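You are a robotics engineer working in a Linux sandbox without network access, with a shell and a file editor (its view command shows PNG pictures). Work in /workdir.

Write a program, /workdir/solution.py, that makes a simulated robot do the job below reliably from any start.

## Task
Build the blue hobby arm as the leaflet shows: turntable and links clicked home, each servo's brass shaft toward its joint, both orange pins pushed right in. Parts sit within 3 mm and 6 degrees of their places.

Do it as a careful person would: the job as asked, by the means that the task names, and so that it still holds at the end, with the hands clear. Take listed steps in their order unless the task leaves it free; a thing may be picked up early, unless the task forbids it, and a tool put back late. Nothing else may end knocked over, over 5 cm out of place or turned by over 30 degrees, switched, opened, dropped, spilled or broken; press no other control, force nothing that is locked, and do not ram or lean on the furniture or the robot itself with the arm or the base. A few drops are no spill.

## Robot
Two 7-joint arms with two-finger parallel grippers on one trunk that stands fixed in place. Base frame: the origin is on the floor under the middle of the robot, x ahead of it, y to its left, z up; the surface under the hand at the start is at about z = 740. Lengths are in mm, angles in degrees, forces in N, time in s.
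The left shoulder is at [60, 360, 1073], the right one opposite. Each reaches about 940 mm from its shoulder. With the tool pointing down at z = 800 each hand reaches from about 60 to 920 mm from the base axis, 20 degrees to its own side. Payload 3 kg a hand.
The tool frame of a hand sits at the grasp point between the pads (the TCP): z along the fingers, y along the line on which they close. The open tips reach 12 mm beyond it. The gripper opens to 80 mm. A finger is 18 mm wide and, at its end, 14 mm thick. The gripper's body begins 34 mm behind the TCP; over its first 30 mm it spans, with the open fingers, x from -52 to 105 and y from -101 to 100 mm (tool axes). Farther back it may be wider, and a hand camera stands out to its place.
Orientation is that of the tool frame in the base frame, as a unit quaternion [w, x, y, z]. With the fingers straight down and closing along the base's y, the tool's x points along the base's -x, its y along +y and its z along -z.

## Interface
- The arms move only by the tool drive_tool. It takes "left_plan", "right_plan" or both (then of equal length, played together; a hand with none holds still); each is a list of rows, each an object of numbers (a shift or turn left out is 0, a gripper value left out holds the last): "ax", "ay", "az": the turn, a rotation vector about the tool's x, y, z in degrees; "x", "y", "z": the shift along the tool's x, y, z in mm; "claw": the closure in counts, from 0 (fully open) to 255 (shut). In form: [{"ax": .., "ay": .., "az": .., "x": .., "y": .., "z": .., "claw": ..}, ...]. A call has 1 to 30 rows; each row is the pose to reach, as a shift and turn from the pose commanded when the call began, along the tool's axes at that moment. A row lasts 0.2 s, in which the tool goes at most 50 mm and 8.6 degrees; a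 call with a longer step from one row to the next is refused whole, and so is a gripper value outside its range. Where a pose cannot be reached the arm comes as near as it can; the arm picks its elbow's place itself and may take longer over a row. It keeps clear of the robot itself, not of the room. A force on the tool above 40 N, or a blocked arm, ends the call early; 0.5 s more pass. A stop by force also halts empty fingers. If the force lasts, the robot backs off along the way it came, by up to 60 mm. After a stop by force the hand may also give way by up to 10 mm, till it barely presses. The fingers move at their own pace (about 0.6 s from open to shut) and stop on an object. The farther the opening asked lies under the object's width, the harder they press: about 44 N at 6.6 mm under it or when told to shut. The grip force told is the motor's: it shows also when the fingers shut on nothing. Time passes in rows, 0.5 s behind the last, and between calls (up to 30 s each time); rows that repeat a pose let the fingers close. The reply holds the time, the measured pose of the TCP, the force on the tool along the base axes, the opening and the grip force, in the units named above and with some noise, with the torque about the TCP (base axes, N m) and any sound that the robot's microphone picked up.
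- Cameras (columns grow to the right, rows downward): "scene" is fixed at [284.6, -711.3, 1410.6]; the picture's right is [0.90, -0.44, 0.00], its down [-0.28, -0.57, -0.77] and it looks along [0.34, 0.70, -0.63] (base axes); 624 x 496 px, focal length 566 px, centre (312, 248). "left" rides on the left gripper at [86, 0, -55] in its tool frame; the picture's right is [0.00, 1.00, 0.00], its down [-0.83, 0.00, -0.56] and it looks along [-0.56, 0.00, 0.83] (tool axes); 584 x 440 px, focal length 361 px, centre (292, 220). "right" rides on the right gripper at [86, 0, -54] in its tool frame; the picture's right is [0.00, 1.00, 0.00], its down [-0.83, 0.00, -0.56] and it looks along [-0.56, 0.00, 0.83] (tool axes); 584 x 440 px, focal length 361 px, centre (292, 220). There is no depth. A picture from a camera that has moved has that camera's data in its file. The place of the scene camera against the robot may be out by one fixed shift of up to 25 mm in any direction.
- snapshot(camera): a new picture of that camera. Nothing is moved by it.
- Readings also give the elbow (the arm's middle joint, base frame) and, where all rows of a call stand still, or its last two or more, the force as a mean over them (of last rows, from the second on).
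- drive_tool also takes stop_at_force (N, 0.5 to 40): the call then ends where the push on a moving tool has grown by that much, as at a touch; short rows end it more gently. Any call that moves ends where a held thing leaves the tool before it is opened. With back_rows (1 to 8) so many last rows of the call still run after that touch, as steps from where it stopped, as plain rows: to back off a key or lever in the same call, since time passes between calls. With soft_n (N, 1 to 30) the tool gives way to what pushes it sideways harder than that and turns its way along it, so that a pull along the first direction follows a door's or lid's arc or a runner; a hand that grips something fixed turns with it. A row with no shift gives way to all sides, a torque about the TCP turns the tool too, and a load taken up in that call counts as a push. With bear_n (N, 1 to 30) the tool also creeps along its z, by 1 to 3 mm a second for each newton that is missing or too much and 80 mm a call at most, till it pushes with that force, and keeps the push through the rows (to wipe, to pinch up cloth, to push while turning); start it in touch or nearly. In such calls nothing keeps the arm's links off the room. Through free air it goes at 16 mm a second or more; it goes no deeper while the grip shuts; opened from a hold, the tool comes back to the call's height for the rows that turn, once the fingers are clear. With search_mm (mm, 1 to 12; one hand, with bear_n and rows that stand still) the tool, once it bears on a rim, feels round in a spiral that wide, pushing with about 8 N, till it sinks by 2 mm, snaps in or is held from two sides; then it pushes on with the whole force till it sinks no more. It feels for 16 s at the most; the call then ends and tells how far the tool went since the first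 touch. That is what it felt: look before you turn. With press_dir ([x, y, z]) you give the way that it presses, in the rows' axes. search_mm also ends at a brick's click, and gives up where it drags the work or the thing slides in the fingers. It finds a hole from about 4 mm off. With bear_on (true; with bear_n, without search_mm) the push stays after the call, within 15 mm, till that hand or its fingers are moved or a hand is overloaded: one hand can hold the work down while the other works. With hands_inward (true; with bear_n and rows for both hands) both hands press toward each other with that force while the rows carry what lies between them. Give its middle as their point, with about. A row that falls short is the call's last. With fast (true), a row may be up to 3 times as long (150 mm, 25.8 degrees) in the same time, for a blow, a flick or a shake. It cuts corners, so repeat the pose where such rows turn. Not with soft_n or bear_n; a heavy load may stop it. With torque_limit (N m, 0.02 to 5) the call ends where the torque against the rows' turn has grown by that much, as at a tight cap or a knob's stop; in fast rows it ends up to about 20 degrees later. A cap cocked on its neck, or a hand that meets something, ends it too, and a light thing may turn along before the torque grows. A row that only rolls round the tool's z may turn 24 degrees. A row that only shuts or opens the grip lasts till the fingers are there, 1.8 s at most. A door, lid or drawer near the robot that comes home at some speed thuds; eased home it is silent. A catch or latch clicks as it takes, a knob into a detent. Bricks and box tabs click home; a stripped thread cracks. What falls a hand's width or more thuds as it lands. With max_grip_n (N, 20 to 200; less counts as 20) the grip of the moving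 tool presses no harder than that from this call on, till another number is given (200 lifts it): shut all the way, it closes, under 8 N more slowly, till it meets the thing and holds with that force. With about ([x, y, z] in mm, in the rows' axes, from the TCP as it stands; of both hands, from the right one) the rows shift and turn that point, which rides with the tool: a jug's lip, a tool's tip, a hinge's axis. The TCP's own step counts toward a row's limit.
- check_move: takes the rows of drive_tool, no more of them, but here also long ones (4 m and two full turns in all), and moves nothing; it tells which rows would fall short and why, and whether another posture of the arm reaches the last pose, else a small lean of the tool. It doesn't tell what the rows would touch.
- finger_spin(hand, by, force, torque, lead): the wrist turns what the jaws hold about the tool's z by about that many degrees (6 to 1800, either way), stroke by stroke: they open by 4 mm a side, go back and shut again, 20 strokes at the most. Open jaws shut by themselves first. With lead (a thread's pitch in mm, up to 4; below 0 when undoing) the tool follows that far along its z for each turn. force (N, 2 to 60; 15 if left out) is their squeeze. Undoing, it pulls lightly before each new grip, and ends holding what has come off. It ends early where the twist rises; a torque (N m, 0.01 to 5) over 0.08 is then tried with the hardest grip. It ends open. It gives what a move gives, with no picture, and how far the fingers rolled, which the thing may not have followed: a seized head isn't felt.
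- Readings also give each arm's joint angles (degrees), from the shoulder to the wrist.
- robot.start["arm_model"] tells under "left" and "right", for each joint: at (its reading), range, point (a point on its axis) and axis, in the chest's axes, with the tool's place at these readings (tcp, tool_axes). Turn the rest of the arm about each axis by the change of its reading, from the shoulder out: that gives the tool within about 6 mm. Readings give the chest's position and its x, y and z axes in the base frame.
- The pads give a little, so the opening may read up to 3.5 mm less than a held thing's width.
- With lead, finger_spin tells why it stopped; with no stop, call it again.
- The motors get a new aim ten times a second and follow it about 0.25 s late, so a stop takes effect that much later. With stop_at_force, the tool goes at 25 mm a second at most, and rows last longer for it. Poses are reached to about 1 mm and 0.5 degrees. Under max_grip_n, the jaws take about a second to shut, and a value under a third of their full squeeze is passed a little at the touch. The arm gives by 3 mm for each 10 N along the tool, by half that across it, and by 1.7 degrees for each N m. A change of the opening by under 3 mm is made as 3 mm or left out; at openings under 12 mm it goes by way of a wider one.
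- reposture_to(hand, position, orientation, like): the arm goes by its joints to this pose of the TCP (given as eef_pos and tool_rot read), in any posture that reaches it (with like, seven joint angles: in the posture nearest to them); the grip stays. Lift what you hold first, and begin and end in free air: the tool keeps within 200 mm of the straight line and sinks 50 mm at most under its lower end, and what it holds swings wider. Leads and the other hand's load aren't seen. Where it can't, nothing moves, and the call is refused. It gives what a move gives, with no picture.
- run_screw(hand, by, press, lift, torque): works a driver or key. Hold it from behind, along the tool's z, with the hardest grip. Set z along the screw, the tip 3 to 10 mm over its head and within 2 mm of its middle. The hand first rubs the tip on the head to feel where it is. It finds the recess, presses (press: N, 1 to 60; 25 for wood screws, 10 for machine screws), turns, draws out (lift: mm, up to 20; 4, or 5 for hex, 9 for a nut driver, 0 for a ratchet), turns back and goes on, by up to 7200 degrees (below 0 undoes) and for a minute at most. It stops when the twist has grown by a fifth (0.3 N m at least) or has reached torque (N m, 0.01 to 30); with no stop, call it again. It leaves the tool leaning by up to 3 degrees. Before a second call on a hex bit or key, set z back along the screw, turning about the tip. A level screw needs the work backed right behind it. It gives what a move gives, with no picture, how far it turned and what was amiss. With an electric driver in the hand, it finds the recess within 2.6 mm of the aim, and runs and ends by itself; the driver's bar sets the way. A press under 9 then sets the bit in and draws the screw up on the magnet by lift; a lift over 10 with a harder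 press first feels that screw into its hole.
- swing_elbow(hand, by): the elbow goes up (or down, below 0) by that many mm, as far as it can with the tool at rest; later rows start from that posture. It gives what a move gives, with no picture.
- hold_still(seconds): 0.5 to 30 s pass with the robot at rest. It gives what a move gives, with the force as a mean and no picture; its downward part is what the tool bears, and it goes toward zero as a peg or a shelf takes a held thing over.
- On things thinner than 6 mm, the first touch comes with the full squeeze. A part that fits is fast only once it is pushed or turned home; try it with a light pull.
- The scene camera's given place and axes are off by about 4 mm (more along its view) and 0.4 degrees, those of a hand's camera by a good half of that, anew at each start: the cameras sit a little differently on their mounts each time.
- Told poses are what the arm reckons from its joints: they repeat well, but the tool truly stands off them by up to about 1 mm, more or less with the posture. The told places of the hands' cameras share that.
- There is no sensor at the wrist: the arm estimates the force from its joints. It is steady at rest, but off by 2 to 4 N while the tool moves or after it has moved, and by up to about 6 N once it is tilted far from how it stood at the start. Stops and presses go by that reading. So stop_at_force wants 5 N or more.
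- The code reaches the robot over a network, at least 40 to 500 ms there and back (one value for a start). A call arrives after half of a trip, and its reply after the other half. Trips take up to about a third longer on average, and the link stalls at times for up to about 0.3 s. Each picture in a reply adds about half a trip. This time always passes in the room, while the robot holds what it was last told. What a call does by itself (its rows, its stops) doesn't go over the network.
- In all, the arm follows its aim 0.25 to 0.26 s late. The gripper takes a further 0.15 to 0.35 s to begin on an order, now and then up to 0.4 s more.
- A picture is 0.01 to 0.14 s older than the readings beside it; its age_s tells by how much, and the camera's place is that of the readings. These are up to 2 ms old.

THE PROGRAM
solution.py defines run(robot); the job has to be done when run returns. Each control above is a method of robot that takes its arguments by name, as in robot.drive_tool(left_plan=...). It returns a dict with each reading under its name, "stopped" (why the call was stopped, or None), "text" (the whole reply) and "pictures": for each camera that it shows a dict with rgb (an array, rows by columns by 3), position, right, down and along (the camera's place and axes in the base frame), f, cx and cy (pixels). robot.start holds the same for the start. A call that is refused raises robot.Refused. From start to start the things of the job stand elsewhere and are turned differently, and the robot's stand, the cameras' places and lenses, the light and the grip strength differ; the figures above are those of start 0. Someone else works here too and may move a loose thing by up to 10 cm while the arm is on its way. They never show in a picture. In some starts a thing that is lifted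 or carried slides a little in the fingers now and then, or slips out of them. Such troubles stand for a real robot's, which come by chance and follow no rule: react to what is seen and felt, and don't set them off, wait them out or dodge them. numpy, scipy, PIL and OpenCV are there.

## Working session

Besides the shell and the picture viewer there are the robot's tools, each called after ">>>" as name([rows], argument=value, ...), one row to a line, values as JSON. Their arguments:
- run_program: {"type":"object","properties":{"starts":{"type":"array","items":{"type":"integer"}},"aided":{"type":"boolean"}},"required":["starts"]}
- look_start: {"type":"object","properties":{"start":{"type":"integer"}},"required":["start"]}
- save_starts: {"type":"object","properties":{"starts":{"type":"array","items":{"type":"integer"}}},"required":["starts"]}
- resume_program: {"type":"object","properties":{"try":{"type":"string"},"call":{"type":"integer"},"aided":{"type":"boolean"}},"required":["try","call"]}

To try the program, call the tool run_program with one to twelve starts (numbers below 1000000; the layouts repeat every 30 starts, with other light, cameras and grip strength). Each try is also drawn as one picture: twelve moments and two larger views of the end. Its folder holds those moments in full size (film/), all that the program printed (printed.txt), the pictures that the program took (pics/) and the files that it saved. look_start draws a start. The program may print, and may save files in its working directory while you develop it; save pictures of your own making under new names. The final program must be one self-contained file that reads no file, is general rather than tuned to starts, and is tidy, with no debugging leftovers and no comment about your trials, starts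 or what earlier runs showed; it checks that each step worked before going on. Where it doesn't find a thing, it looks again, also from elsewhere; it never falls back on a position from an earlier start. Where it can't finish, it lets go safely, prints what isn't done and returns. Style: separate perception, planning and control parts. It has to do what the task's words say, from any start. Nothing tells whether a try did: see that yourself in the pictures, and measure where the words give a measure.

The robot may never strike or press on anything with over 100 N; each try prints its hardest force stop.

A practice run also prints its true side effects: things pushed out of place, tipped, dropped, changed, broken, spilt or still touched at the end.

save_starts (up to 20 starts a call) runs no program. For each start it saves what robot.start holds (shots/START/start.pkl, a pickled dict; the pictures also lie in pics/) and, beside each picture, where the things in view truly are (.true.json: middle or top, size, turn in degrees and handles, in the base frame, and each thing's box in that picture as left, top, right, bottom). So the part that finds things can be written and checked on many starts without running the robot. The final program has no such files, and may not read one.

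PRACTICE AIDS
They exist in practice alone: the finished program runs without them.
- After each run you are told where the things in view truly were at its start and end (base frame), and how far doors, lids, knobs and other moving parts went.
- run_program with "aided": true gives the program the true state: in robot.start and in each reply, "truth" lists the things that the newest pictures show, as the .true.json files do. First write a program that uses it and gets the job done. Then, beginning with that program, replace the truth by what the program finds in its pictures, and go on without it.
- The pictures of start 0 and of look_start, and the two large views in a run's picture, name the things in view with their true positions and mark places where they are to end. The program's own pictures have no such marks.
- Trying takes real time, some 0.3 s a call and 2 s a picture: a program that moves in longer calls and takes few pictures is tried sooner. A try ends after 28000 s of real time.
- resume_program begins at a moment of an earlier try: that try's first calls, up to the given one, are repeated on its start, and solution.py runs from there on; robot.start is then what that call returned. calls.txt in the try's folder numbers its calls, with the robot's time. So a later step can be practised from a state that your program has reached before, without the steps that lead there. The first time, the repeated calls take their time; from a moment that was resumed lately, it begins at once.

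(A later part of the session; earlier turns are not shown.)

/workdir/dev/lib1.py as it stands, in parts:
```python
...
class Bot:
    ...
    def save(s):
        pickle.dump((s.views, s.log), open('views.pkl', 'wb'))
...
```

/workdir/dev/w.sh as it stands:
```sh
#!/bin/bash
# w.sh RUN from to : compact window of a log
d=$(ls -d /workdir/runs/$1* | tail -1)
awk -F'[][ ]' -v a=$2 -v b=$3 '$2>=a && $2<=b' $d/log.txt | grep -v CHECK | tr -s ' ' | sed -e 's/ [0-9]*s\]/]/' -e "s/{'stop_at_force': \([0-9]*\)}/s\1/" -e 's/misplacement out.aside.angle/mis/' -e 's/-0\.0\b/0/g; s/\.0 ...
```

```bash
cd /workdir && dev/w.sh 039_start19 593 640; echo; dev/w.sh 039_start20 885 905 | cut -c1-1500; ls runs/039_start19/o600* runs/039_start20/o89*; python3 -c "
from PIL import Image
import numpy as np,glob
ims=[Image.open(x).convert('RGB') for x in ['runs/039_start19/o600_jaws.jpg','runs/039_start20/o897_measure.jpg']]
Image.fromarray(np.vstack([np.array(i) for i in ims])).save('m.png')"
```

```text
[593] r s12 [436.4 -41.3 924.7] [1.5 -0.6 -1.8] w 24.4|[593] FIT forearm left grip [39. 0. 34.] w14 tilt 30 open 28 cost 2.5+0.3 at [604.2 48.3 900.1]|[600] anchor upper arm sup 0.59 [0.59] like 0.94 n 222 wob [0.4] [0.2 0 0.1 -0.2 0.3 0]|[600] in_jaws sup 0.69 [0.81 0.62] like 0.94 n 486 wob [0 0] [0.3 0.4 1 0.2 -0.4 -0.2]|[600] mis [57.64 1.41 0.46]|[600] goal [606. 49.7 900.9]|[600] poke right None|[601] l [605.6 49.4 956.2] [0.4 -0.7 0.7] w 13.4|[602] l [605.8 50.4 951.8] [-0.5 -1.3 0.2] w 13.4|[603] l [606.4 48.8 950.8] [-0.7 -0.2 0.2] w 13.4|[604] l [605.4 49.2 949.7] [-0.4 -0.7 0] w 13.4|[605] l [605.7 50.1 948.5] [0.5 -0.6 0.5] w 13.4|[606] l [606.2 49.7 947.2] [-0.5 -0.7 0.8] w 13.4|[607] l [606.3 49.9 946.2] [-0.4 -0.2 0.3] w 13.4|[608] l [606 48.7 944.9] [-0.7 0.8 0.8] w 13.4|[609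] l [605.7 49.4 944.1] [-1.3 0.5 1.7] w 13.4|[610] l [605.4 49.5 943.6] [-1.8 0 1.6] w 13.4|[611] l [605.3 49.8 941.1] [-0.7 -0.1 0.3] w 13.4|[612] l [605.5 49.1 940.6] [-2.5 -0.3 1.2] w 13.4|[613] l [605.8 49.4 939.7] [-4.5 0.9 1.8] w 13.4|[614] l [606.8 50.2 937.5] [0.5 -0.3 -0.2] w 13.4 heard: pop|[615] l [605.5 49.5 936.4] [-0.6 0.1 1] w 13.4|[616] l [605.4 49.5 935.3] [0.4 0.6 -0.3] w 13.4|[617] l [606 49.4 934] [-0.3 -0.1 0] w 13.4|[618] l [605.9 49.6 932.9] [-0.5 -1.1 0.2] w 13.4|[619] l [605.9 49.3 931.9] [-1.3 -1.8 0.5] w 13.4|[620] l [605.9 49.3 930.8] [0.2 -1 0.5] w 13.4|[621] l [605.9 49.8 929.3] [-0.1 0.2 0.6] w 13.4|[622] l [605.8 49.7 928.4] [-1 -0.2 0.2] w 13.4|[623] l [605.8 49.7 927.3] [-1.1 -0.7 -0.5] w 13.4|[624] l [605.7 49.6 926] [-0.8 -0.7 -0.3] w 13.4|[625] l [605.4 49.7 925.2] [-0.3 -0.4 0] w 13.4|[626] l [606.7 49.5 923.5] [-0.8 -0.9 -1.5] w 13.4|[627] l [605.9 49.9 922.7] [-0.5 0.7 -0.3] w 13.4|[628] l [605.7 49.6 921.4] [0.5 -0.3 0] w 13.4|[629] l [605.8 49.7 920.3] [0.1 0 0.5] w 13.4|[630] l [605.8 49.6 919] [0 0.2 0.6] w 13.4|[631] l [605.7 49.6 917.9] [0 0.2 1] w 13.4|[632] l [605.7 49.8 916.9] [-0.4 0.3 0.6] w 13.4|[633] l [605.7 49.7 916.7] [-0.9 -0.5 3.5] w 13.4|[634] l [605.9 49.9 916.7] [-1.8 -1.6 5.7] w 13.4|[634] CREEP 15.8/0.2 [-1.3 -0.3 5.5]|[635] l [605.6 48.8 919.5] [0.5 0.3 -0.7] w 13.4|[636] l [606.7 48.5 918.2] [-0.9 -0.1 0.4] w 13.4|[637] l [605.6 48.6 917] [-0.8 -1.1 0.7] w 13.4|[638] l [606.6 48.5 915.7] [-1 0 0.4] w 13.4|[639] l [606.4 48.6 914.7] [-1 -0.5 0.1] w 13.4|[640] l [605.5 49 913.6] [-0.2 -0.5 0.2] w 13.4

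[885] r [726.8 -122.1 927.9] [-0.1 1 1.5] w 12.3|[886] r [726.8 -122.1 927.9] [-0.1 1 1.5] w 12.3|[887] r [726.6 -122.4 926.9] [-0.2 1.2 3] w 12.3|[887] CREEP -0.5/0.2 [-1 2.4 0.5]|[887] straighten 0|[888] r [726.6 -122.4 926.8] [-0.2 1.1 2.9] w 12.3|[889] r [726.8 -123.2 926.8] [1 -1.7 2.5] w 27.3|[890] r s12 [727 -124.5 981.2] [0.8 -1.6 -0.9] w 27.3|[891] l [737.3 46 818.1] [0.6 -3.3 0.8] w 0|[897] anchor gripper palm sup 0.59 [0.53 0.66] like 0.80 n 951 wob [0.5 0.8] [-0.4 0.3 0.2 -0.3 0 -3.8]|[897] NOT SEEN IN SEAT|[901] anchor gripper palm sup 0.72 [0.72 0.71] like 0.84 n 878 wob [0.3 0.2] [-0.2 0.2 0 0 -0.4 0]|[901] mis [0.08 0.44 1.3 ]|[905] review gripper finger sup 0.86 [0.88 0.84] like 0.99 n 398 wob [0.4 0.3] [0 0.6 -1.1 -0.8 1 0.1]|[905] mis [-162.98 237.79 65.13]|[905] GRASP gripper finger right grip [10. 0. 24.] w13 tilt 12 open 27 cost 0.3+0.2 at [ 437.2 -105.6 761.9]
runs/039_start19/o600_jaws.jpg
runs/039_start20/o897_measure.jpg
```

View /workdir/m.png

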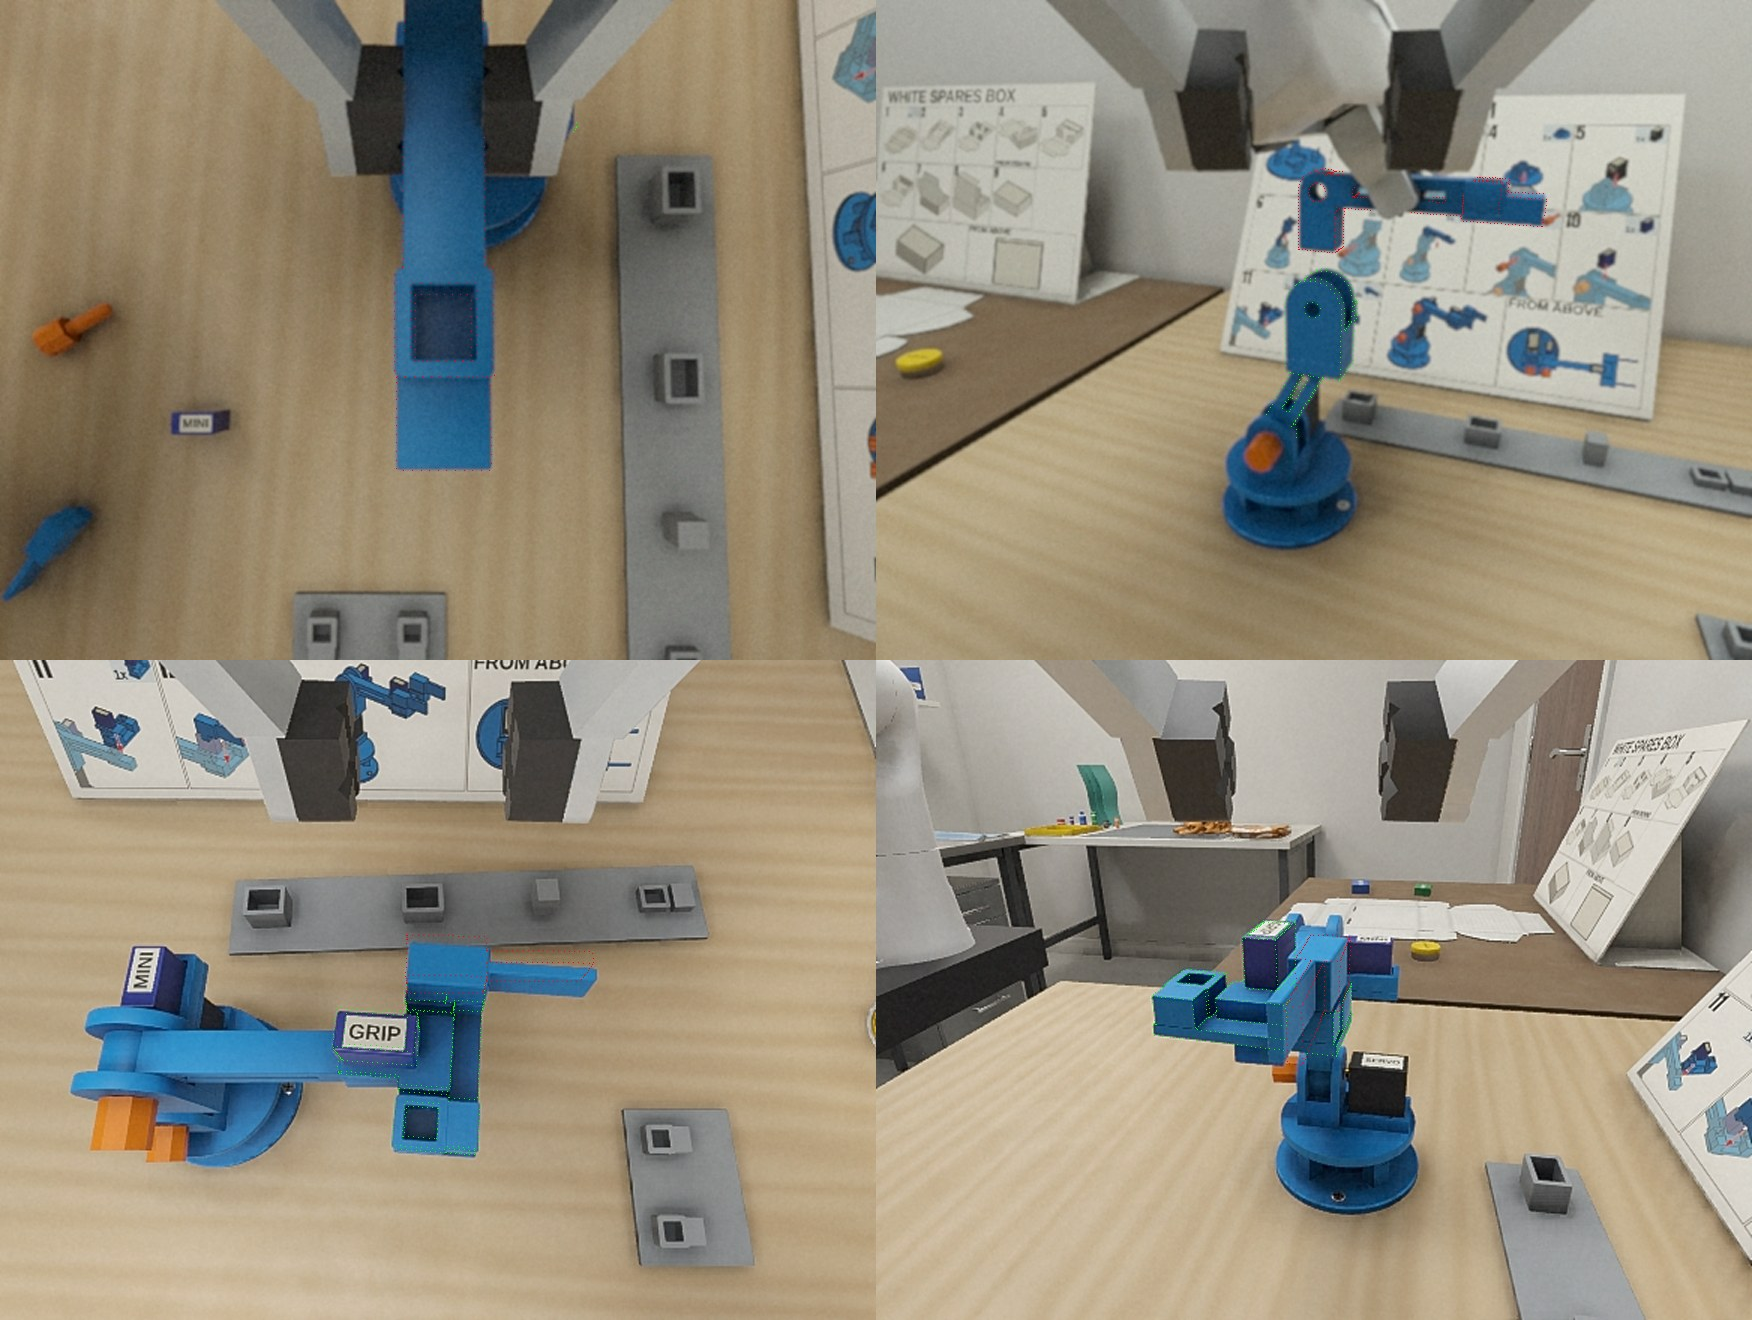

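```bash
cd /workdir; ls; wc -l src/*; cat dev/mk.sh; cat dev/hooks.py
```

```text
__pycache__
dev
m.png
m2.png
m3.png
m_scene.png
pics
runs
shots
solution.py
src
start0
    18 src/a_head.py
   302 src/b_geometry.py
   318 src/c_kit.py
   178 src/d_view.py
   125 src/e_fit.py
   279 src/f_search.py
   141 src/ff_scene.py
   250 src/g_arm.py
   358 src/h_plan.py
   144 src/i_machine.py
   619 src/j_build.py
  2732 total
#!/bin/bash
# usage: mk.sh [python lines appended]
cd /workdir; cat src/*.py dev/hooks.py > solution.py; for l in "$@"; do echo "$l" >> solution.py; done; python3 -m py_compile solution.py && wc -l solution.py


# ---------------------------------------------------------------- dev hooks
import pickle, time, os, traceback, builtins
from PIL import Image
KINDS = {k.name: k for k in list(globals().values()) if isinstance(k, Kind)}
LOG = open('log.txt', 'w'); CALLS = [0]; T0 = time.time(); SHORT = []; NPIC = [0]; BUILDER = [None]
np.set_printoptions(precision=2, suppress=True, linewidth=200)
def log(*a): builtins.print(f'[{CALLS[0]} {time.time()-T0:.0f}s]', *a, file=LOG, flush=True)
def print(*a): log('PRINT', *a); SHORT.append(f'{CALLS[0]}:' + ' '.join(map(str, a)).replace('Trying again: ', '')); troubles()
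NTROUBLE = [0]; MAX_TROUBLES = 99
def troubles():
    NTROUBLE[0] += 1
    if NTROUBLE[0] >= MAX_TROUBLES: raise KeyboardInterrupt
def tilt(T): return round(math.degrees(math.acos(np.clip(-T[2, 2], -1, 1))))
def wrap(cls, name, after=None, before=None):
    f = getattr(cls, name)
    def g(self, *a, **k):
        if before: before(self, *a, **k)
        r = f(self, *a, **k)
        if after: after(self, r, *a, **k)
        return r
    setattr(cls, name, g)
def _call(self, r, control, **k):
    CALLS[0] += 1
    if control == 'snapshot': return
    h = k.get('hand') or ('left' if 'left_plan' in k else 'right')
    extra = [l for l in r['text'].split('\n') if not l.startswith(('time_s', 'left', 'right', 'chest'))]
    if control == 'drive_tool' or extra or r['stopped']:
        log('   ', control[:5], h[0], {a: b for a, b in k.items() if a in ('stop_at_force', 'bear_n', 'search_mm')}, r[h + '_eef_pos'], 'F', r[h + '_ft_force'], 'w', r[h + '_grip_width'], '|'.join(extra).replace('the force on the tool changed by as much as was asked','TOUCH').replace('the commanded pose is now the measured one','')[:260])
wrap(Machine, 'call', _call)
_plain_call = Machine.call
def _logged_call(self, control, **k):
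    try: return _plain_call(self, control, **k)
    except Trouble as t: log('REFUSED', str(t)[:400]); raise
Machine.call = _logged_call
def overlay(name, views, items, bodies):
    ims = []
    for v in views:
        im = cv2.resize((255 * (v.rgb / 255.) ** 0.8).astype(np.uint8), None, fx=1.5, fy=1.5, interpolation=cv2.INTER_CUBIC)
        for (kind, where), col in zip(items, ((255, 0, 0), (0, 255, 0), (255, 255, 0))):
            p, _ = v.lines(kind.shape, where, bodies + [(k.shape, w) for k, w in items if w is not where])
            for u, w in ((v.project(apply(where, p))[0] + .5) * 1.5 - .5): cv2.circle(im, (round(u), round(w)), 0, col, -1)
        ims.append(im[::-1, ::-1])
    if ims: Image.fromarray(np.hstack(ims)).save(f'o{CALLS[0]:03d}_{name}.jpg', quality=88)
def mtext(m): return 'None' if m is None else f'sup {m.support:.2f} {[round(float(s.support()),2) for s in m.sightings]} like {m.likeness:.2f} n {m.lines} wob {[np.abs(s.wobble[:3]).max().round(1).item() for s in m.sightings]}'
def delta(a, b, c): return (step_between(a, b, c) * [1, 1, 1, 57.3, 57.3, 57.3]).round(1).tolist()
OLD = {}
def _review(self, m, thing, views):
    log('review', thing.kind.name, mtext(m), delta(OLD['p'], thing.pose, thing.centre)); overlay('review', views, [(thing.kind, thing.pose)], self.bodies(thing))
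wrap(Scene, 'review', _review, lambda self, thing, views: OLD.update(p=thing.pose))
wrap(Scene, 'anchor', lambda self, m, parent, views, bodies: (log('anchor', parent.kind.name, mtext(m), delta(OLD['p'], parent.pose, parent.centre)), OLD.update(parent=parent)), lambda self, parent, *a: OLD.update(p=parent.pose))
def _jaws(self, m, load, views, wobble):
    log('in_jaws', mtext(m), delta(OLD['p'], load.pose, np.zeros(3))); par = OLD.get('parent') or self.base
    overlay('jaws', views, [(load.kind, m.pose), (par.kind, par.pose)], self.bodies(par))
wrap(Scene, 'in_jaws', _jaws, lambda self, load, *a: OLD.update(p=load.pose))
wrap(Scene, 'search', lambda self, t, kind, *a: log('search', kind.name, t and ((t.centre - self.base.centre).round(), t.pose[2, :3])))
_mis = misplacement
def misplacement(step, seat, where):
    r = _mis(step, seat, where); log('misplacement out/aside/angle', np.array(r)); return r
def _measure(self, out, step, part, views):
    par = self.parent(step); overlay('measure', views, [(part.kind, part.pose), (par.kind, par.pose)], self.bodies(par, part))
    if out is None: log('NOT SEEN IN SEAT')
wrap(Scene, 'standing_out', _measure)
def acc(a): return f'{a.arm.hand} grip {a.grip.tool[:3,3].round()} w{a.grip.width}{" ROUGH"*a.grip.is_rough} tilt {tilt(a.tool)} open {a.opening} cost {a.cost:.1f}+{a.extra:.1f} at {a.tool[:3,3].round(1)}'
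wrap(Handler, 'grasp', None, lambda self, thing, pick, views: log('GRASP', thing.kind.name, acc(pick)))
wrap(Fitter, 'fit', None, lambda self, step, f: log('FIT', step.kind.name, acc(f)))
wrap(Builder, 'line_up', lambda self, g, *a: log('goal', (shift(self.machine.rigs[self.holder].offset) @ g)[:3, 3].round(1)))
wrap(Builder, 'press', None, lambda self, step, part, f: log('PRESS', step.kind.name))
wrap(Builder, 'click_again', None, lambda self: (log('CLICK AGAIN'), SHORT.append('RECLICK')))
wrap(Builder, 'poke', lambda self, t, hand, *a: log('poke', hand, None if t is None else (tilt(t), t[:3, 3].round(1))))
wrap(Handler, 'lay_down', None, lambda self: (log('LAY DOWN'), SHORT.append('lay ' + self.load.kind.name)))
wrap(Handler, 'hand_over', None, lambda self, h: (log('HANDOVER', acc(h.taker), h.where[:3, 3].round()), SHORT.append('handover')))
def state(b):
    sc = b.scene
    return dict(start={k: v for k, v in b.machine.robot.start.items() if k not in ('truth',)}, rigs={h: r.__dict__ for h, r in b.machine.rigs.items()},
                things=[(t.kind.name, t.pose) for t in sc.things], built={STEPS.index(s): sc.things.index(t) for s, t in sc.built.items()}, good=sc.good, readings={k: v for k, v in b.machine.readings.items() if k not in ('pictures', 'truth')},
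                load=b.load and (b.holder, b.load.kind.name, b.load.pose, b.grip.width, b.grip.is_rough), in_the_way=[sc.things.index(t) for t in b.in_the_way if t in sc.things], last_seen={k.name: v for k, v in b.last_seen.items()})
def checkpoint(b, *a, **k):
    st = state(b); st['start'] = OLD.setdefault('start', {k: v for k, v in st['start'].items() if k != 'pictures'}); st['clutter'] = OLD['clutter']
    pickle.dump(st, open(f'cp{CALLS[0]:03d}.pkl', 'wb')); log('CHECKPOINT')
def _survey(self, views):
    c = dict(self.scene.clutter.__dict__); c['distance'] = np.minimum(c['distance'], 1e4).astype(np.float16)
    pickle.dump(c, open('clutter.pkl', 'wb')); OLD['clutter'] = os.path.abspath('clutter.pkl'); checkpoint(self)
    log('base', self.scene.base.pose[:3, 3], 'good', self.scene.good, 'missing', [k.name for k in self.scene.missing()], 'views', len(views))
    if SAVE_VIEWS: pickle.dump([(v.rgb, v.focal, v.centre, v.told_tool, v.opening, [h for h in HANDS if self.machine.rigs[h] is v.rig][0]) for v in views], open('views.pkl', 'wb'))
wrap(Observer, 'survey', _survey)
wrap(Builder, 'advance', None, checkpoint)
wrap(Builder, 'crowded', lambda self, r: log('crowded', [t.kind.name for t in r]))
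def restore(b, path):
    import glob
    st = pickle.load(open(path, 'rb')); sc = b.scene = Scene.__new__(Scene); b.unseen = None
    sc.things = [Thing(KINDS[n], p) for n, p in st['things']]; sc.base = sc.things[0]; sc.built = {STEPS[s]: sc.things[i] for s, i in (st['built'].items() if isinstance(st['built'], dict) else enumerate(st['built'][1:]))}; sc.good = st['good']
    cl = st['clutter'] if os.path.exists(st['clutter']) else os.path.join(os.path.dirname(path), 'clutter.pkl')
    sc.clutter = Clutter.__new__(Clutter); sc.clutter.__dict__ = pickle.load(open(cl, 'rb')); sc.clutter.distance = sc.clutter.distance.astype(np.float32)
    OLD['clutter'], OLD['start'] = os.path.abspath(cl), st['start']
    for h in HANDS: b.machine.rigs[h].__dict__ = st['rigs'][h]
    if st['load']: b.take(st['load'][0], KINDS[st['load'][1]], Grip(inverse(st['load'][2]), st['load'][3], 0, *st['load'][4:]))
    b.in_the_way = [sc.things[i] for i in st.get('in_the_way', [])]
    b.last_seen = {KINDS[n]: v for n, v in st['last_seen'].items()}
    return st
_run = run
def run(robot):
    try:
        if RESUME:
            st = pickle.load(open(RESUME, 'rb')); CALLS[0] = int(os.path.basename(RESUME)[2:-4])
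            b = Builder.__new__(Builder); now = dict(robot.start)
            class R:
                start = {**st['start'], **now, 'arm_model': st['start']['arm_model'], 'chest position': st['start']['chest position'],
                         'pictures': {h: dict(right=X, down=Y, along=Z, position=X) for h in HANDS}}
                def __getattr__(self, n): return getattr(robot, n)
            Builder.__init__(b, R()); restore(b, RESUME)
            EXPERIMENT(b) if EXPERIMENT else (b.assemble(), b.withdraw())
        elif ONLY_SURVEY: Builder(robot).survey()
        else: _run(robot)
    except KeyboardInterrupt: pass
    except Exception:
        log(traceback.format_exc()); SHORT.append(traceback.format_exc()[-200:])
    builtins.print(f'{CALLS[0]} calls {time.time()-T0:.0f}s;', '; '.join(SHORT)[-900:])
RESUME = EXPERIMENT = None; ONLY_SURVEY = SAVE_VIEWS = False
wrap(Scene, 'straightening', lambda self, m, kind: log('straighten', round(math.degrees(math.atan2(m[1, 0], m[0, 0])), 1)))
def _creep(self, r, hand, goal, way, limit, unloaded):
    off = (goal - self.tool(hand))[:3, 3]; log('CREEP', f'{off @ way:.1f}/{np.linalg.norm(across(off, way)):.1f}', (self.force(hand) - unloaded).round(1).tolist(), 'snap' * r[1])
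wrap(Machine, 'creep', _creep)
```

```bash
cd /workdir; cat src/i_machine.py
```

```text
# =============================================================== CONTROL


class Trouble(Exception):
    """Something did not go as planned."""


def rows_to(start, goal, pace, ending):
    """The rows that lead straight from one pose to another, slowly over so many mm at the end."""
    move = inverse(start) @ goal
    step = np.concatenate([move[:3, 3], Rotation.from_matrix(move[:3, :3]).as_rotvec(degrees=True)])
    length = max(np.linalg.norm(step[:3]), 2.5 * np.linalg.norm(step[3:]), 0.01)
    ending = min(ending, length)
    marks = [*np.linspace(0, length - ending, math.ceil((length - ending) / pace) + 1)[1:],
             *np.linspace(length - ending, length, math.ceil(ending / 1.5) + 1)[1:], length, length]
    return [dict(zip(("x", "y", "z", "ax", "ay", "az"), (step * mark / length).tolist())) for mark in marks]


class Machine:
    """The robot's arms, jaws and cameras, with poses as the rigs correct them."""

    def __init__(self, robot):
        self.robot, self.readings = robot, dict(robot.start)
        self.arms = {hand: Arm(robot.start, hand) for hand in HANDS}
        self.rigs = {hand: Rig(inverse(self.told_tool(hand)) @ told_camera(robot.start["pictures"][hand]))
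                     for hand in HANDS}
        self.landings, self.popped = {hand: [] for hand in HANDS}, False

    def call(self, control, **arguments):
        try:
            reply = getattr(self.robot, control)(**arguments)
        except self.robot.Refused as refusal:
            raise Trouble(f"the robot refused a move: {refusal}") from None
        self.readings.update(reply)
        self.popped |= "pop" in reply["text"]
        return reply

    def told_tool(self, hand):
        turned = Rotation.from_quat(np.roll(self.readings[hand + "_tool_rot"], -1))
        return pose(turned.as_matrix(), self.readings[hand + "_eef_pos"])

    def tool(self, hand):
        return self.rigs[hand].true_tool(self.told_tool(hand))

    def eye(self, hand):
        return (self.tool(hand) @ self.rigs[hand].mount)[:3, 3]

    def joints(self, hand):
        return np.radians(self.readings[hand + "_joint angles"])

    def opening(self, hand):
        return float(np.clip(self.readings[hand + "_grip_width"], 0, 80))

    @property
    def was_stopped(self):
        return bool(self.readings.get("stopped"))

    def force(self, hand):
        return np.array(self.readings[hand + "_ft_force"])

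    def picture(self, hand):
        return self.call("snapshot", camera=hand)["pictures"][hand]

    def drive(self, hand, rows, **how):
        return self.call("drive_tool", **{hand + "_plan": rows}, **how)

    def set_opening(self, hand, opening):
        self.drive(hand, [{"claw": round(255 * (1 - opening / 80))}] * 2)

    def glide(self, hand, goal, pace=12, ending=0, **how):
        """Moves the tool straight to a nearby pose. The arm lands a little beside its aim, each time
        otherwise, so the move starts from where the last few landings put it on average."""
        start, landings = self.tool(hand), self.landings[hand]
        if landings:
            start[:3, 3] = np.mean(landings, 0)
        stopped = self.drive(hand, rows_to(start, goal, pace, ending), **how)["stopped"]
        moved = [] if stopped else [landing + (goal - start)[:3, 3] for landing in landings[-3:]]
        self.landings[hand] = moved + [self.tool(hand)[:3, 3]]

    def feel(self, hand, goal, force=7, ending=14):
        """Glides gently, and stops at a touch; returns how far short of the goal the tool is."""
        self.glide(hand, goal, 5, ending, stop_at_force=force)
        return np.linalg.norm((self.tool(hand) - goal)[:3, 3])

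    def nudge(self, hand, offset):
        self.landings[hand] = []
        return self.drive(hand, rows_to(np.eye(4), shift(offset @ self.tool(hand)[:3, :3]), 4, 0))

    def creep(self, hand, goal, way, limit, unloaded):
        """Takes the tool along a way in small steps, till it is at a pose, something snaps in or it pushes with the
        limit. It steers for the pose, but gives way to a clear push from the side. Returns how far it was told to
        go, and whether something snapped."""
        gone, snapped = np.zeros(3), False
        while not snapped and gone @ way < 70:
            felt, offset = self.force(hand) - unloaded, (goal - self.tool(hand))[:3, 3]
            if offset @ way < 0.3 or -felt @ way > limit:
                break
            is_free = -felt @ way < 2 and np.linalg.norm(across(felt, way)) < 2.5
            aside = 0.35 * beyond(across(offset, way), 0.2) if is_free else 0.2 * beyond(across(felt, way), 4)
            step = np.clip(0.4 * offset @ way, 0.6, 1.2) * way + np.clip(aside, -0.6, 0.6)
            reply = self.nudge(hand, step)
            if reply["stopped"]:
                return np.zeros(3), False
            gone, snapped = gone + step, "snap" in reply["text"]
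        return gone, snapped

    def lean(self, hand, force):
        """Bears straight down, and keeps doing so till the hand is moved."""
        self.drive(hand, [{}] * 10, bear_n=force, bear_on=True, press_dir=(-Z @ self.tool(hand)[:3, :3]).tolist())
        self.landings[hand] = []

    def reposture(self, hand, goal, joints):
        """Has the robot take an arm to a told pose by its joints; returns whether it agreed to."""
        turned = np.roll(Rotation.from_matrix(goal[:3, :3]).as_quat(), 1)
        self.landings[hand] = []
        try:
            reply = self.call("reposture_to", hand=hand, position=goal[:3, 3].tolist(),
                              orientation=turned.tolist(), like=np.degrees(joints).tolist())
        except Trouble:
            return False
        if reply["stopped"]:
            raise Trouble(f"the {hand} arm stopped: {reply['stopped']}")
        return True

    def travel(self, mover, tool, joints, insist=False):
        """Takes an arm through free air to a pose, in the posture nearest to these joints; if it must, also by
        a tight way. A stage that the robot refuses is halved. Returns whether there was a way."""
        arm, hand = mover.arm, mover.arm.hand
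        last = arm.solve(tool[None], joints, ease=False, margin=3)[0][0]
        path = mover.path(last) or (mover.tight_path(last) if insist else None)
        if path is None:
            return False
        stages = [stage for start, end in zip([mover.joints] + path, path) for stage in mover.stages(start, end)]
        refusals = 0
        while stages and refusals < 3:
            goal = arm.forward(stages[0])[0][0] if stages[1:] else shift(self.rigs[hand].offset) @ tool
            if self.reposture(hand, goal, stages[0]):
                del stages[0]
            else:
                stages.insert(0, (self.joints(hand) + stages[0]) / 2)
                refusals += 1
        return not stages
```

```bash
cd /workdir; sed -n 1,330p src/j_build.py
```

```text
# Camera places (x, y, heading, dip) high over the table: the first in the robot's frame, the others from the base.
FIRST_LOOKS = {"right": [(340, -240, 0, 56), (400, -300, 40, 56)], "left": [(340, -40, 0, 56), (400, 300, -40, 56)]}
SURVEY = {"right": [(-130, -215, 0, 62), (-120, -480, 0, 56), (-60, -330, -45, 56), (-150, -535, 90, 56), (70, -495, 90, 56),
                    (100, -175, 135, 56), (30, -275, 180, 64), (-70, -75, -90, 60)],
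          "left": [(-330, 225, -45, 56), (-110, 105, 0, 62), (-110, 385, -90, 56), (70, 285, -90, 56), (50, 45, 180, 64),
                   (-10, -75, 90, 60)]}
SURVEY_HEIGHT = TABLE + 370
BASE_LOOKS = [(0, 56, 260), (60, 50, 280), (140, 65, 240), (-70, 56, 260)]


def unseen_space(far):
    """What the arms keep out of till they have seen the table: all that is low, and the leaflet's side."""
    solids = box((0, 1300), 2000, (TABLE, TABLE + 135), OTHER) + box((far, 1300), 2000, (TABLE, TABLE + 265), OTHER)
    return Space([(Shape(solids), np.eye(4))])


class Observer:
    """Moves the arms through free air and looks at the scene."""

    def __init__(self, robot):
        self.machine = Machine(robot)
        self.planner = Planner(self.machine.arms)
        self.scene, self.unseen = None, unseen_space(800)
        self.holder = self.load = self.grip = None
        self.last_seen = {}

    def space(self, *without):
        return self.unseen or Space(self.scene.bodies(*without), self.scene.clutter)

    @property
    def held(self):
        """The load as a thing in the room."""
        return Thing(self.load.kind, self.machine.tool(self.holder) @ self.load.pose)

    @property
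    def doubt(self):
        """How far the load may swing out of its place if it turns between the pads."""
        reach = np.linalg.norm(self.load.probes[:, ::2], axis=1).max()
        return max(0.3 * reach, 25 * self.grip.is_rough)

    def mover(self, hand, *without):
        machine, idle = self.machine, other(hand)
        space = self.space(*without).beside(machine.arms[idle], machine.joints(idle), machine.opening(idle))
        mover = Mover(machine.arms[hand], space.plus(self.held.body) if self.holder == idle else space,
                      machine.joints(hand), machine.opening(hand))
        if self.holder == hand:
            mover.load, mover.doubt = self.load, self.doubt
        return mover

    def helper(self, hand, tools, *without):
        """A mover for the other hand that keeps clear of this hand at some poses near its own."""
        mover, arm = self.mover(other(hand), *without), self.machine.arms[hand]
        for posture in arm.solve(np.array(tools), self.machine.joints(hand), ease=False, margin=3)[0]:
            mover.space = mover.space.beside(arm, posture, min(self.machine.opening(hand) + 14, 80))
        return mover

    def travel(self, hand, tool, joints):
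        if not self.machine.travel(self.mover(hand), tool, joints, insist=True):
            raise Trouble(f"the {hand} arm has no free way")

    def try_travel(self, hand, tool, insist=False):
        """Goes to a pose in any posture; returns whether it could."""
        mover = self.mover(hand)
        (joints,), (cost,) = mover.postures(tool[None])
        return cost < np.inf and mover.room(tool[None])[0] > 5 and self.machine.travel(mover, tool, joints, insist)

    def try_parking(self, hand, insist=False):
        aside = pose(DOWNWARD, (330, 580 * SIDE[hand], 1130))
        return np.linalg.norm((self.machine.tool(hand) - aside)[:3, 3]) < 20 or self.try_travel(hand, aside, insist)

    def park(self, hand):
        """Takes an arm to its own side; if the other is in the way, that goes first."""
        if not self.try_parking(hand):
            self.try_parking(other(hand))
            if not self.try_parking(hand, insist=True):
                raise Trouble(f"the {hand} arm cannot get out of the way")

    def view(self, hand):
        machine, idle = self.machine, other(hand)
        screen = hand_shape(round(machine.opening(idle))), machine.tool(idle)
        return View(machine.picture(hand), machine.rigs[hand], machine.opening(hand), [screen])

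    def views_from(self, hand, looks):
        """Views from those of some camera places (eye, heading, dip) that the hand can get to."""
        self.park(other(hand))
        mount = self.machine.rigs[hand].mount
        return [self.view(hand) for look in looks if self.try_travel(hand, look_pose(mount, *look))]

    def high_views(self, hand, origin, places):
        return self.views_from(hand, [((origin[0] + x, origin[1] + y, SURVEY_HEIGHT), heading, dip)
                                      for x, y, heading, dip in places])

    def look_at(self, mover, points, distance, unlike=()):
        """Takes a hand to where its camera sees some points well; returns whether it could."""
        hand = mover.arm.hand
        lookouts = self.planner.lookouts(mover, self.machine.rigs[hand].mount, points, distance, unlike)
        return any(self.machine.travel(self.mover(hand), tool, joints) for tool, joints in lookouts[:6])

    def close_views(self, points, count, distance, unlike=()):
        """So many views of some points from different sides, by the nearer hand or else by the other."""
        views, nearer = [], HANDS[int(points[:, 1].mean() < 0)]
        for hand in (nearer, other(nearer)):
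            while len(views) < count:
                self.park(other(hand))
                if not self.look_at(self.mover(hand), points, distance, [view.eye for view in [*unlike, *views]]):
                    break
                views.append(self.view(hand))
        return views

    def survey(self):
        """Finds the base, calibrates the cameras on it, and finds all else on the table."""
        views, base = [], None
        for places in zip(*FIRST_LOOKS.values()):
            if not base:
                for hand, place in zip(FIRST_LOOKS, places):
                    views += self.high_views(hand, (0, 0), [place])
                for rig in self.machine.rigs.values():
                    rig.wood = wood_colour([view.rgb for view in views if view.rig is rig])
                base = find_base(views)
        if not base:
            raise Trouble("the base is nowhere to be seen")
        self.unseen = unseen_space(base.centre[0] + 180)
        for hand in HANDS:
            views += self.high_views(hand, base.centre, SURVEY[hand])
            aims = [(-SIDE[hand] * heading, dip, far) for heading, dip, far in BASE_LOOKS]
            views += self.views_from(hand, [(base.centre - far * sight(heading, dip), heading, dip)
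                                            for heading, dip, far in aims])
        self.scene = Scene(base, views)
        for kind in self.scene.missing():
            self.scene.search(kind, views)
        self.scene.map_clutter(views)
        self.unseen = None
        return views

    def find(self, kind, near):
        """Looks for a thing: first round a place, then everywhere."""
        views = self.close_views(lifted(circle(70, 12) + near[:2], TABLE + 10), 3, 300)
        if self.scene.search(kind, views, near[:2] + np.array([[-170], [170]])):
            return
        for hand in HANDS:
            views += self.high_views(hand, self.scene.base.centre, SURVEY[hand])
        if not self.scene.search(kind, views):
            raise Trouble(f"the {kind.name} is nowhere to be seen")

    def forget(self, thing):
        """Takes a thing out of the scene, to be looked for again."""
        self.scene.things.remove(thing)
        self.last_seen[thing.kind] = thing.centre

    def review(self, thing, views):
        """Corrects the pose of a loose thing, which the last of some views must show; returns the match."""
        match = self.scene.review(thing, views)
        if not match or not match.fits(views[-1]):
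            self.forget(thing)
            raise Trouble(f"the {thing.kind.name} is not where it was")
        return match

    def inspect(self, thing):
        """Takes a close look at a loose thing from two sides, and returns the views."""
        views = self.close_views(thing.probes, 2, 110 + 1.2 * thing.kind.shape.radius)
        if views:
            self.review(thing, views)
        return views


class Handler(Observer):
    """Picks things up, passes them on and lays them down. The load's pose is in the frame of the holder's tool."""

    @contextmanager
    def attempt(self, tool):
        """Has the planner shun a pose of the tool if what is done there fails."""
        try:
            yield
        except Trouble:
            self.planner.failed.append(tool)
            raise

    def take(self, hand, kind, grip):
        self.holder, self.load = hand, Thing(kind, inverse(grip.tool))
        self.grip = Grip(grip.tool, grip.width, is_rough=grip.is_rough)

    def check_load(self):
        """Notices if the load has slipped out, or has turned so that the jaws have another opening."""
        if not self.load:
            return
        if self.machine.was_stopped or not self.grip.explains(self.machine.opening(self.holder)):
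            self.machine.set_opening(self.holder, 0)
        opening, held = self.machine.opening(self.holder), self.held
        if opening < EMPTY_JAWS:
            self.last_seen[held.kind] = held.centre
            self.holder = self.load = self.grip = None
            raise Trouble(f"the {held.kind.name} slipped out")
        if not self.grip.explains(opening):
            self.grip = Grip(self.grip.tool, max(self.grip.width, opening + 2), is_rough=True)
            raise Trouble(f"the {held.kind.name} has turned in the jaws")

    def see_load(self, views, wobble):
        """Corrects where the load sits in the jaws; the first view is the holder's. Returns the match."""
        before, match = self.load.pose, self.scene.in_jaws(self.load, views, wobble)
        self.grip = Grip(inverse(self.load.pose), self.grip.width, is_rough=not match.is_sound)
        if not match.is_sound or self.load.kind.apart(before, self.load.pose) > 4:
            raise Trouble(f"the {self.load.kind.name} has slid in the jaws")
        return match

    def close_on(self, hand, grip, goal, retreat, opening):
        """Takes open jaws to a pose and shuts them. If they do not hold the thing as they should, they go back."""
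        machine = self.machine
        machine.glide(hand, slid(goal, 0.6 * retreat))
        if machine.feel(hand, goal) < 2.5:
            machine.set_opening(hand, 0)
            if grip.explains(machine.opening(hand)):
                return
            machine.set_opening(hand, opening)
        machine.glide(hand, slid(goal, retreat))
        raise Trouble("the jaws missed")

    def grasp(self, thing, pick, views):
        """Picks a thing up."""
        machine, hand, planned = self.machine, pick.arm.hand, thing.pose
        self.park(other(hand))
        machine.set_opening(hand, pick.opening)
        with self.attempt(pick.tool):
            self.travel(hand, slid(pick.tool, pick.retreat), pick.joints)
        view = self.view(hand)
        match, on_thing = self.review(thing, views + [view]), inverse(planned) @ pick.tool
        room = self.space().hand_room((thing.pose @ on_thing)[None], pick.opening)[0]
        if room < -0.6 or thing.kind.apart(planned, thing.pose) > 6:
            raise Trouble(f"the {thing.kind.name} lies otherwise than it seemed")
        with self.attempt(pick.tool):
            self.close_on(hand, pick.grip, match.as_seen(view) @ on_thing, pick.retreat, pick.opening)
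        self.scene.things.remove(thing)
        self.take(hand, thing.kind, pick.grip)
        down = machine.tool(hand)
        is_up = any(machine.feel(hand, slid(down, pick.lift), 15, 0) < 5 for _ in range(2))
        self.check_load()
        if not is_up:
            machine.feel(hand, down, 5)
            self.forget(self.release(pick))
            raise Trouble(f"the {thing.kind.name} does not come free")

    def draw_back(self, hand, offset):
        """Draws open jaws off a thing; if they catch on it, they open wider."""
        machine = self.machine
        goal = slid(machine.tool(hand), offset)
        if machine.feel(hand, goal, 12, 4) > 15:
            machine.set_opening(hand, min(machine.opening(hand) + 12, 80))
            if machine.feel(hand, goal, 12, 4) > 15:
                raise Trouble(f"the {hand} hand is caught")

    def release(self, access):
        """Lets go of the load, draws the hand back, and returns the part as a thing of the scene."""
        machine, hand, thing = self.machine, self.holder, self.held
        machine.set_opening(hand, access.opening)
        self.scene.things.append(thing)
        self.holder = self.load = self.grip = None
        self.draw_back(hand, access.retreat)
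        return thing

    def lay_down(self):
        """Lays the load on a bare spot."""
        hand, grip = self.holder, self.grip
        layings = self.planner.layings(self.space(), self.held, [grip], [hand], self.scene.base)
        laying = best_of(layings) or min(layings, key=lambda laying: laying.cost, default=None)
        if not laying:
            raise Trouble(f"there is no place for the {self.load.kind.name}")
        self.park(other(hand))
        with self.attempt(laying.tool):
            self.travel(hand, slid(laying.tool, (30 + 1.6 * self.doubt) * Z), laying.joints)
        self.check_load()
        short = self.machine.feel(hand, laying.tool, 5)
        thing = self.release(laying)
        if grip.is_rough or short > 4 or not thing.kind.rests_firmly(thing.pose[2, :3]):
            self.forget(thing)

    def hand_over(self, handover):
        """Passes the load to the other hand, which first has a look at it from the side."""
        machine, giver, taker, grip = self.machine, self.holder, other(self.holder), handover.taker.grip
        opening, ready = grip.opening(Handover.SPARE), handover.where @ grip.tool @ shift(-Access.RETREAT * Z)
        with self.attempt(handover.taker.tool):
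            self.park(taker)
            self.travel(giver, handover.where @ self.grip.tool, handover.postures[0])
            self.check_load()
            machine.set_opening(taker, opening)
            eyes = [machine.eye(giver), (ready @ machine.rigs[taker].mount)[:3, 3]]
            views = [self.view(taker)] if self.look_at(self.mover(taker), self.held.probes, 170, eyes) else []
            self.travel(taker, ready, handover.postures[1])
            self.check_load()
            views = [self.view(giver), *views, self.view(taker)]
            goal = self.see_load(views, ARM_WOBBLE).as_seen(views[-1]) @ grip.tool
            self.close_on(taker, grip, goal, -Access.RETREAT * goal[:3, 2], opening)
        machine.set_opening(giver, self.grip.opening(Handover.SPARE))
        self.take(taker, self.load.kind, grip)
        self.draw_back(giver, -Access.RETREAT * machine.tool(giver)[:3, 2])
        self.check_load()

    def set_aside(self, thing, views):
        """Moves a loose thing to a bare spot; returns whether there was a way to pick it up."""
        space = self.space(thing)
        for find_picks in (self.planner.picks, self.planner.rough_picks):
            picks = find_picks(space, thing)
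            picks = varied(picks, 24) if len(picks) > 120 else picks
            layings = self.planner.layings(space, thing, [pick.grip for pick in picks], HANDS, self.scene.base)
            plan = best_of(pairings(picks, layings))
            if plan:
                self.grasp(thing, plan.chosen[0], views)
                self.lay_down()
                return True
        return False


SEARCH = lifted(np.vstack([(0, 0), circle(0.9, 6)[[0, 3, 1, 4, 2, 5]], circle(1.8, 8, 0.5)]), 0)


class Fitter(Handler):
    """Puts parts into their seats, presses them home and checks them."""

    def joint_points(self, step, part):
        """Points on a part and on its parent near the place where they meet."""
        points = np.vstack([part.probes, self.scene.parent(step).probes])
        order = np.argsort(np.linalg.norm(points - self.scene.seat(step)[:3, 3], axis=1))
        return points[order[:len(points) * 2 // 3]]

    def line_up(self, step, fitting, hands):
        """Brings the load straight before its seat, by sight; returns the tool's pose at which it is in."""
        machine, hand, parent = self.machine, self.holder, self.scene.parent(step)
        on_parent = inverse(parent.pose) @ fitting.thing.pose
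        for _ in range(4):
            views = [self.view(eye) for eye in hands]
```

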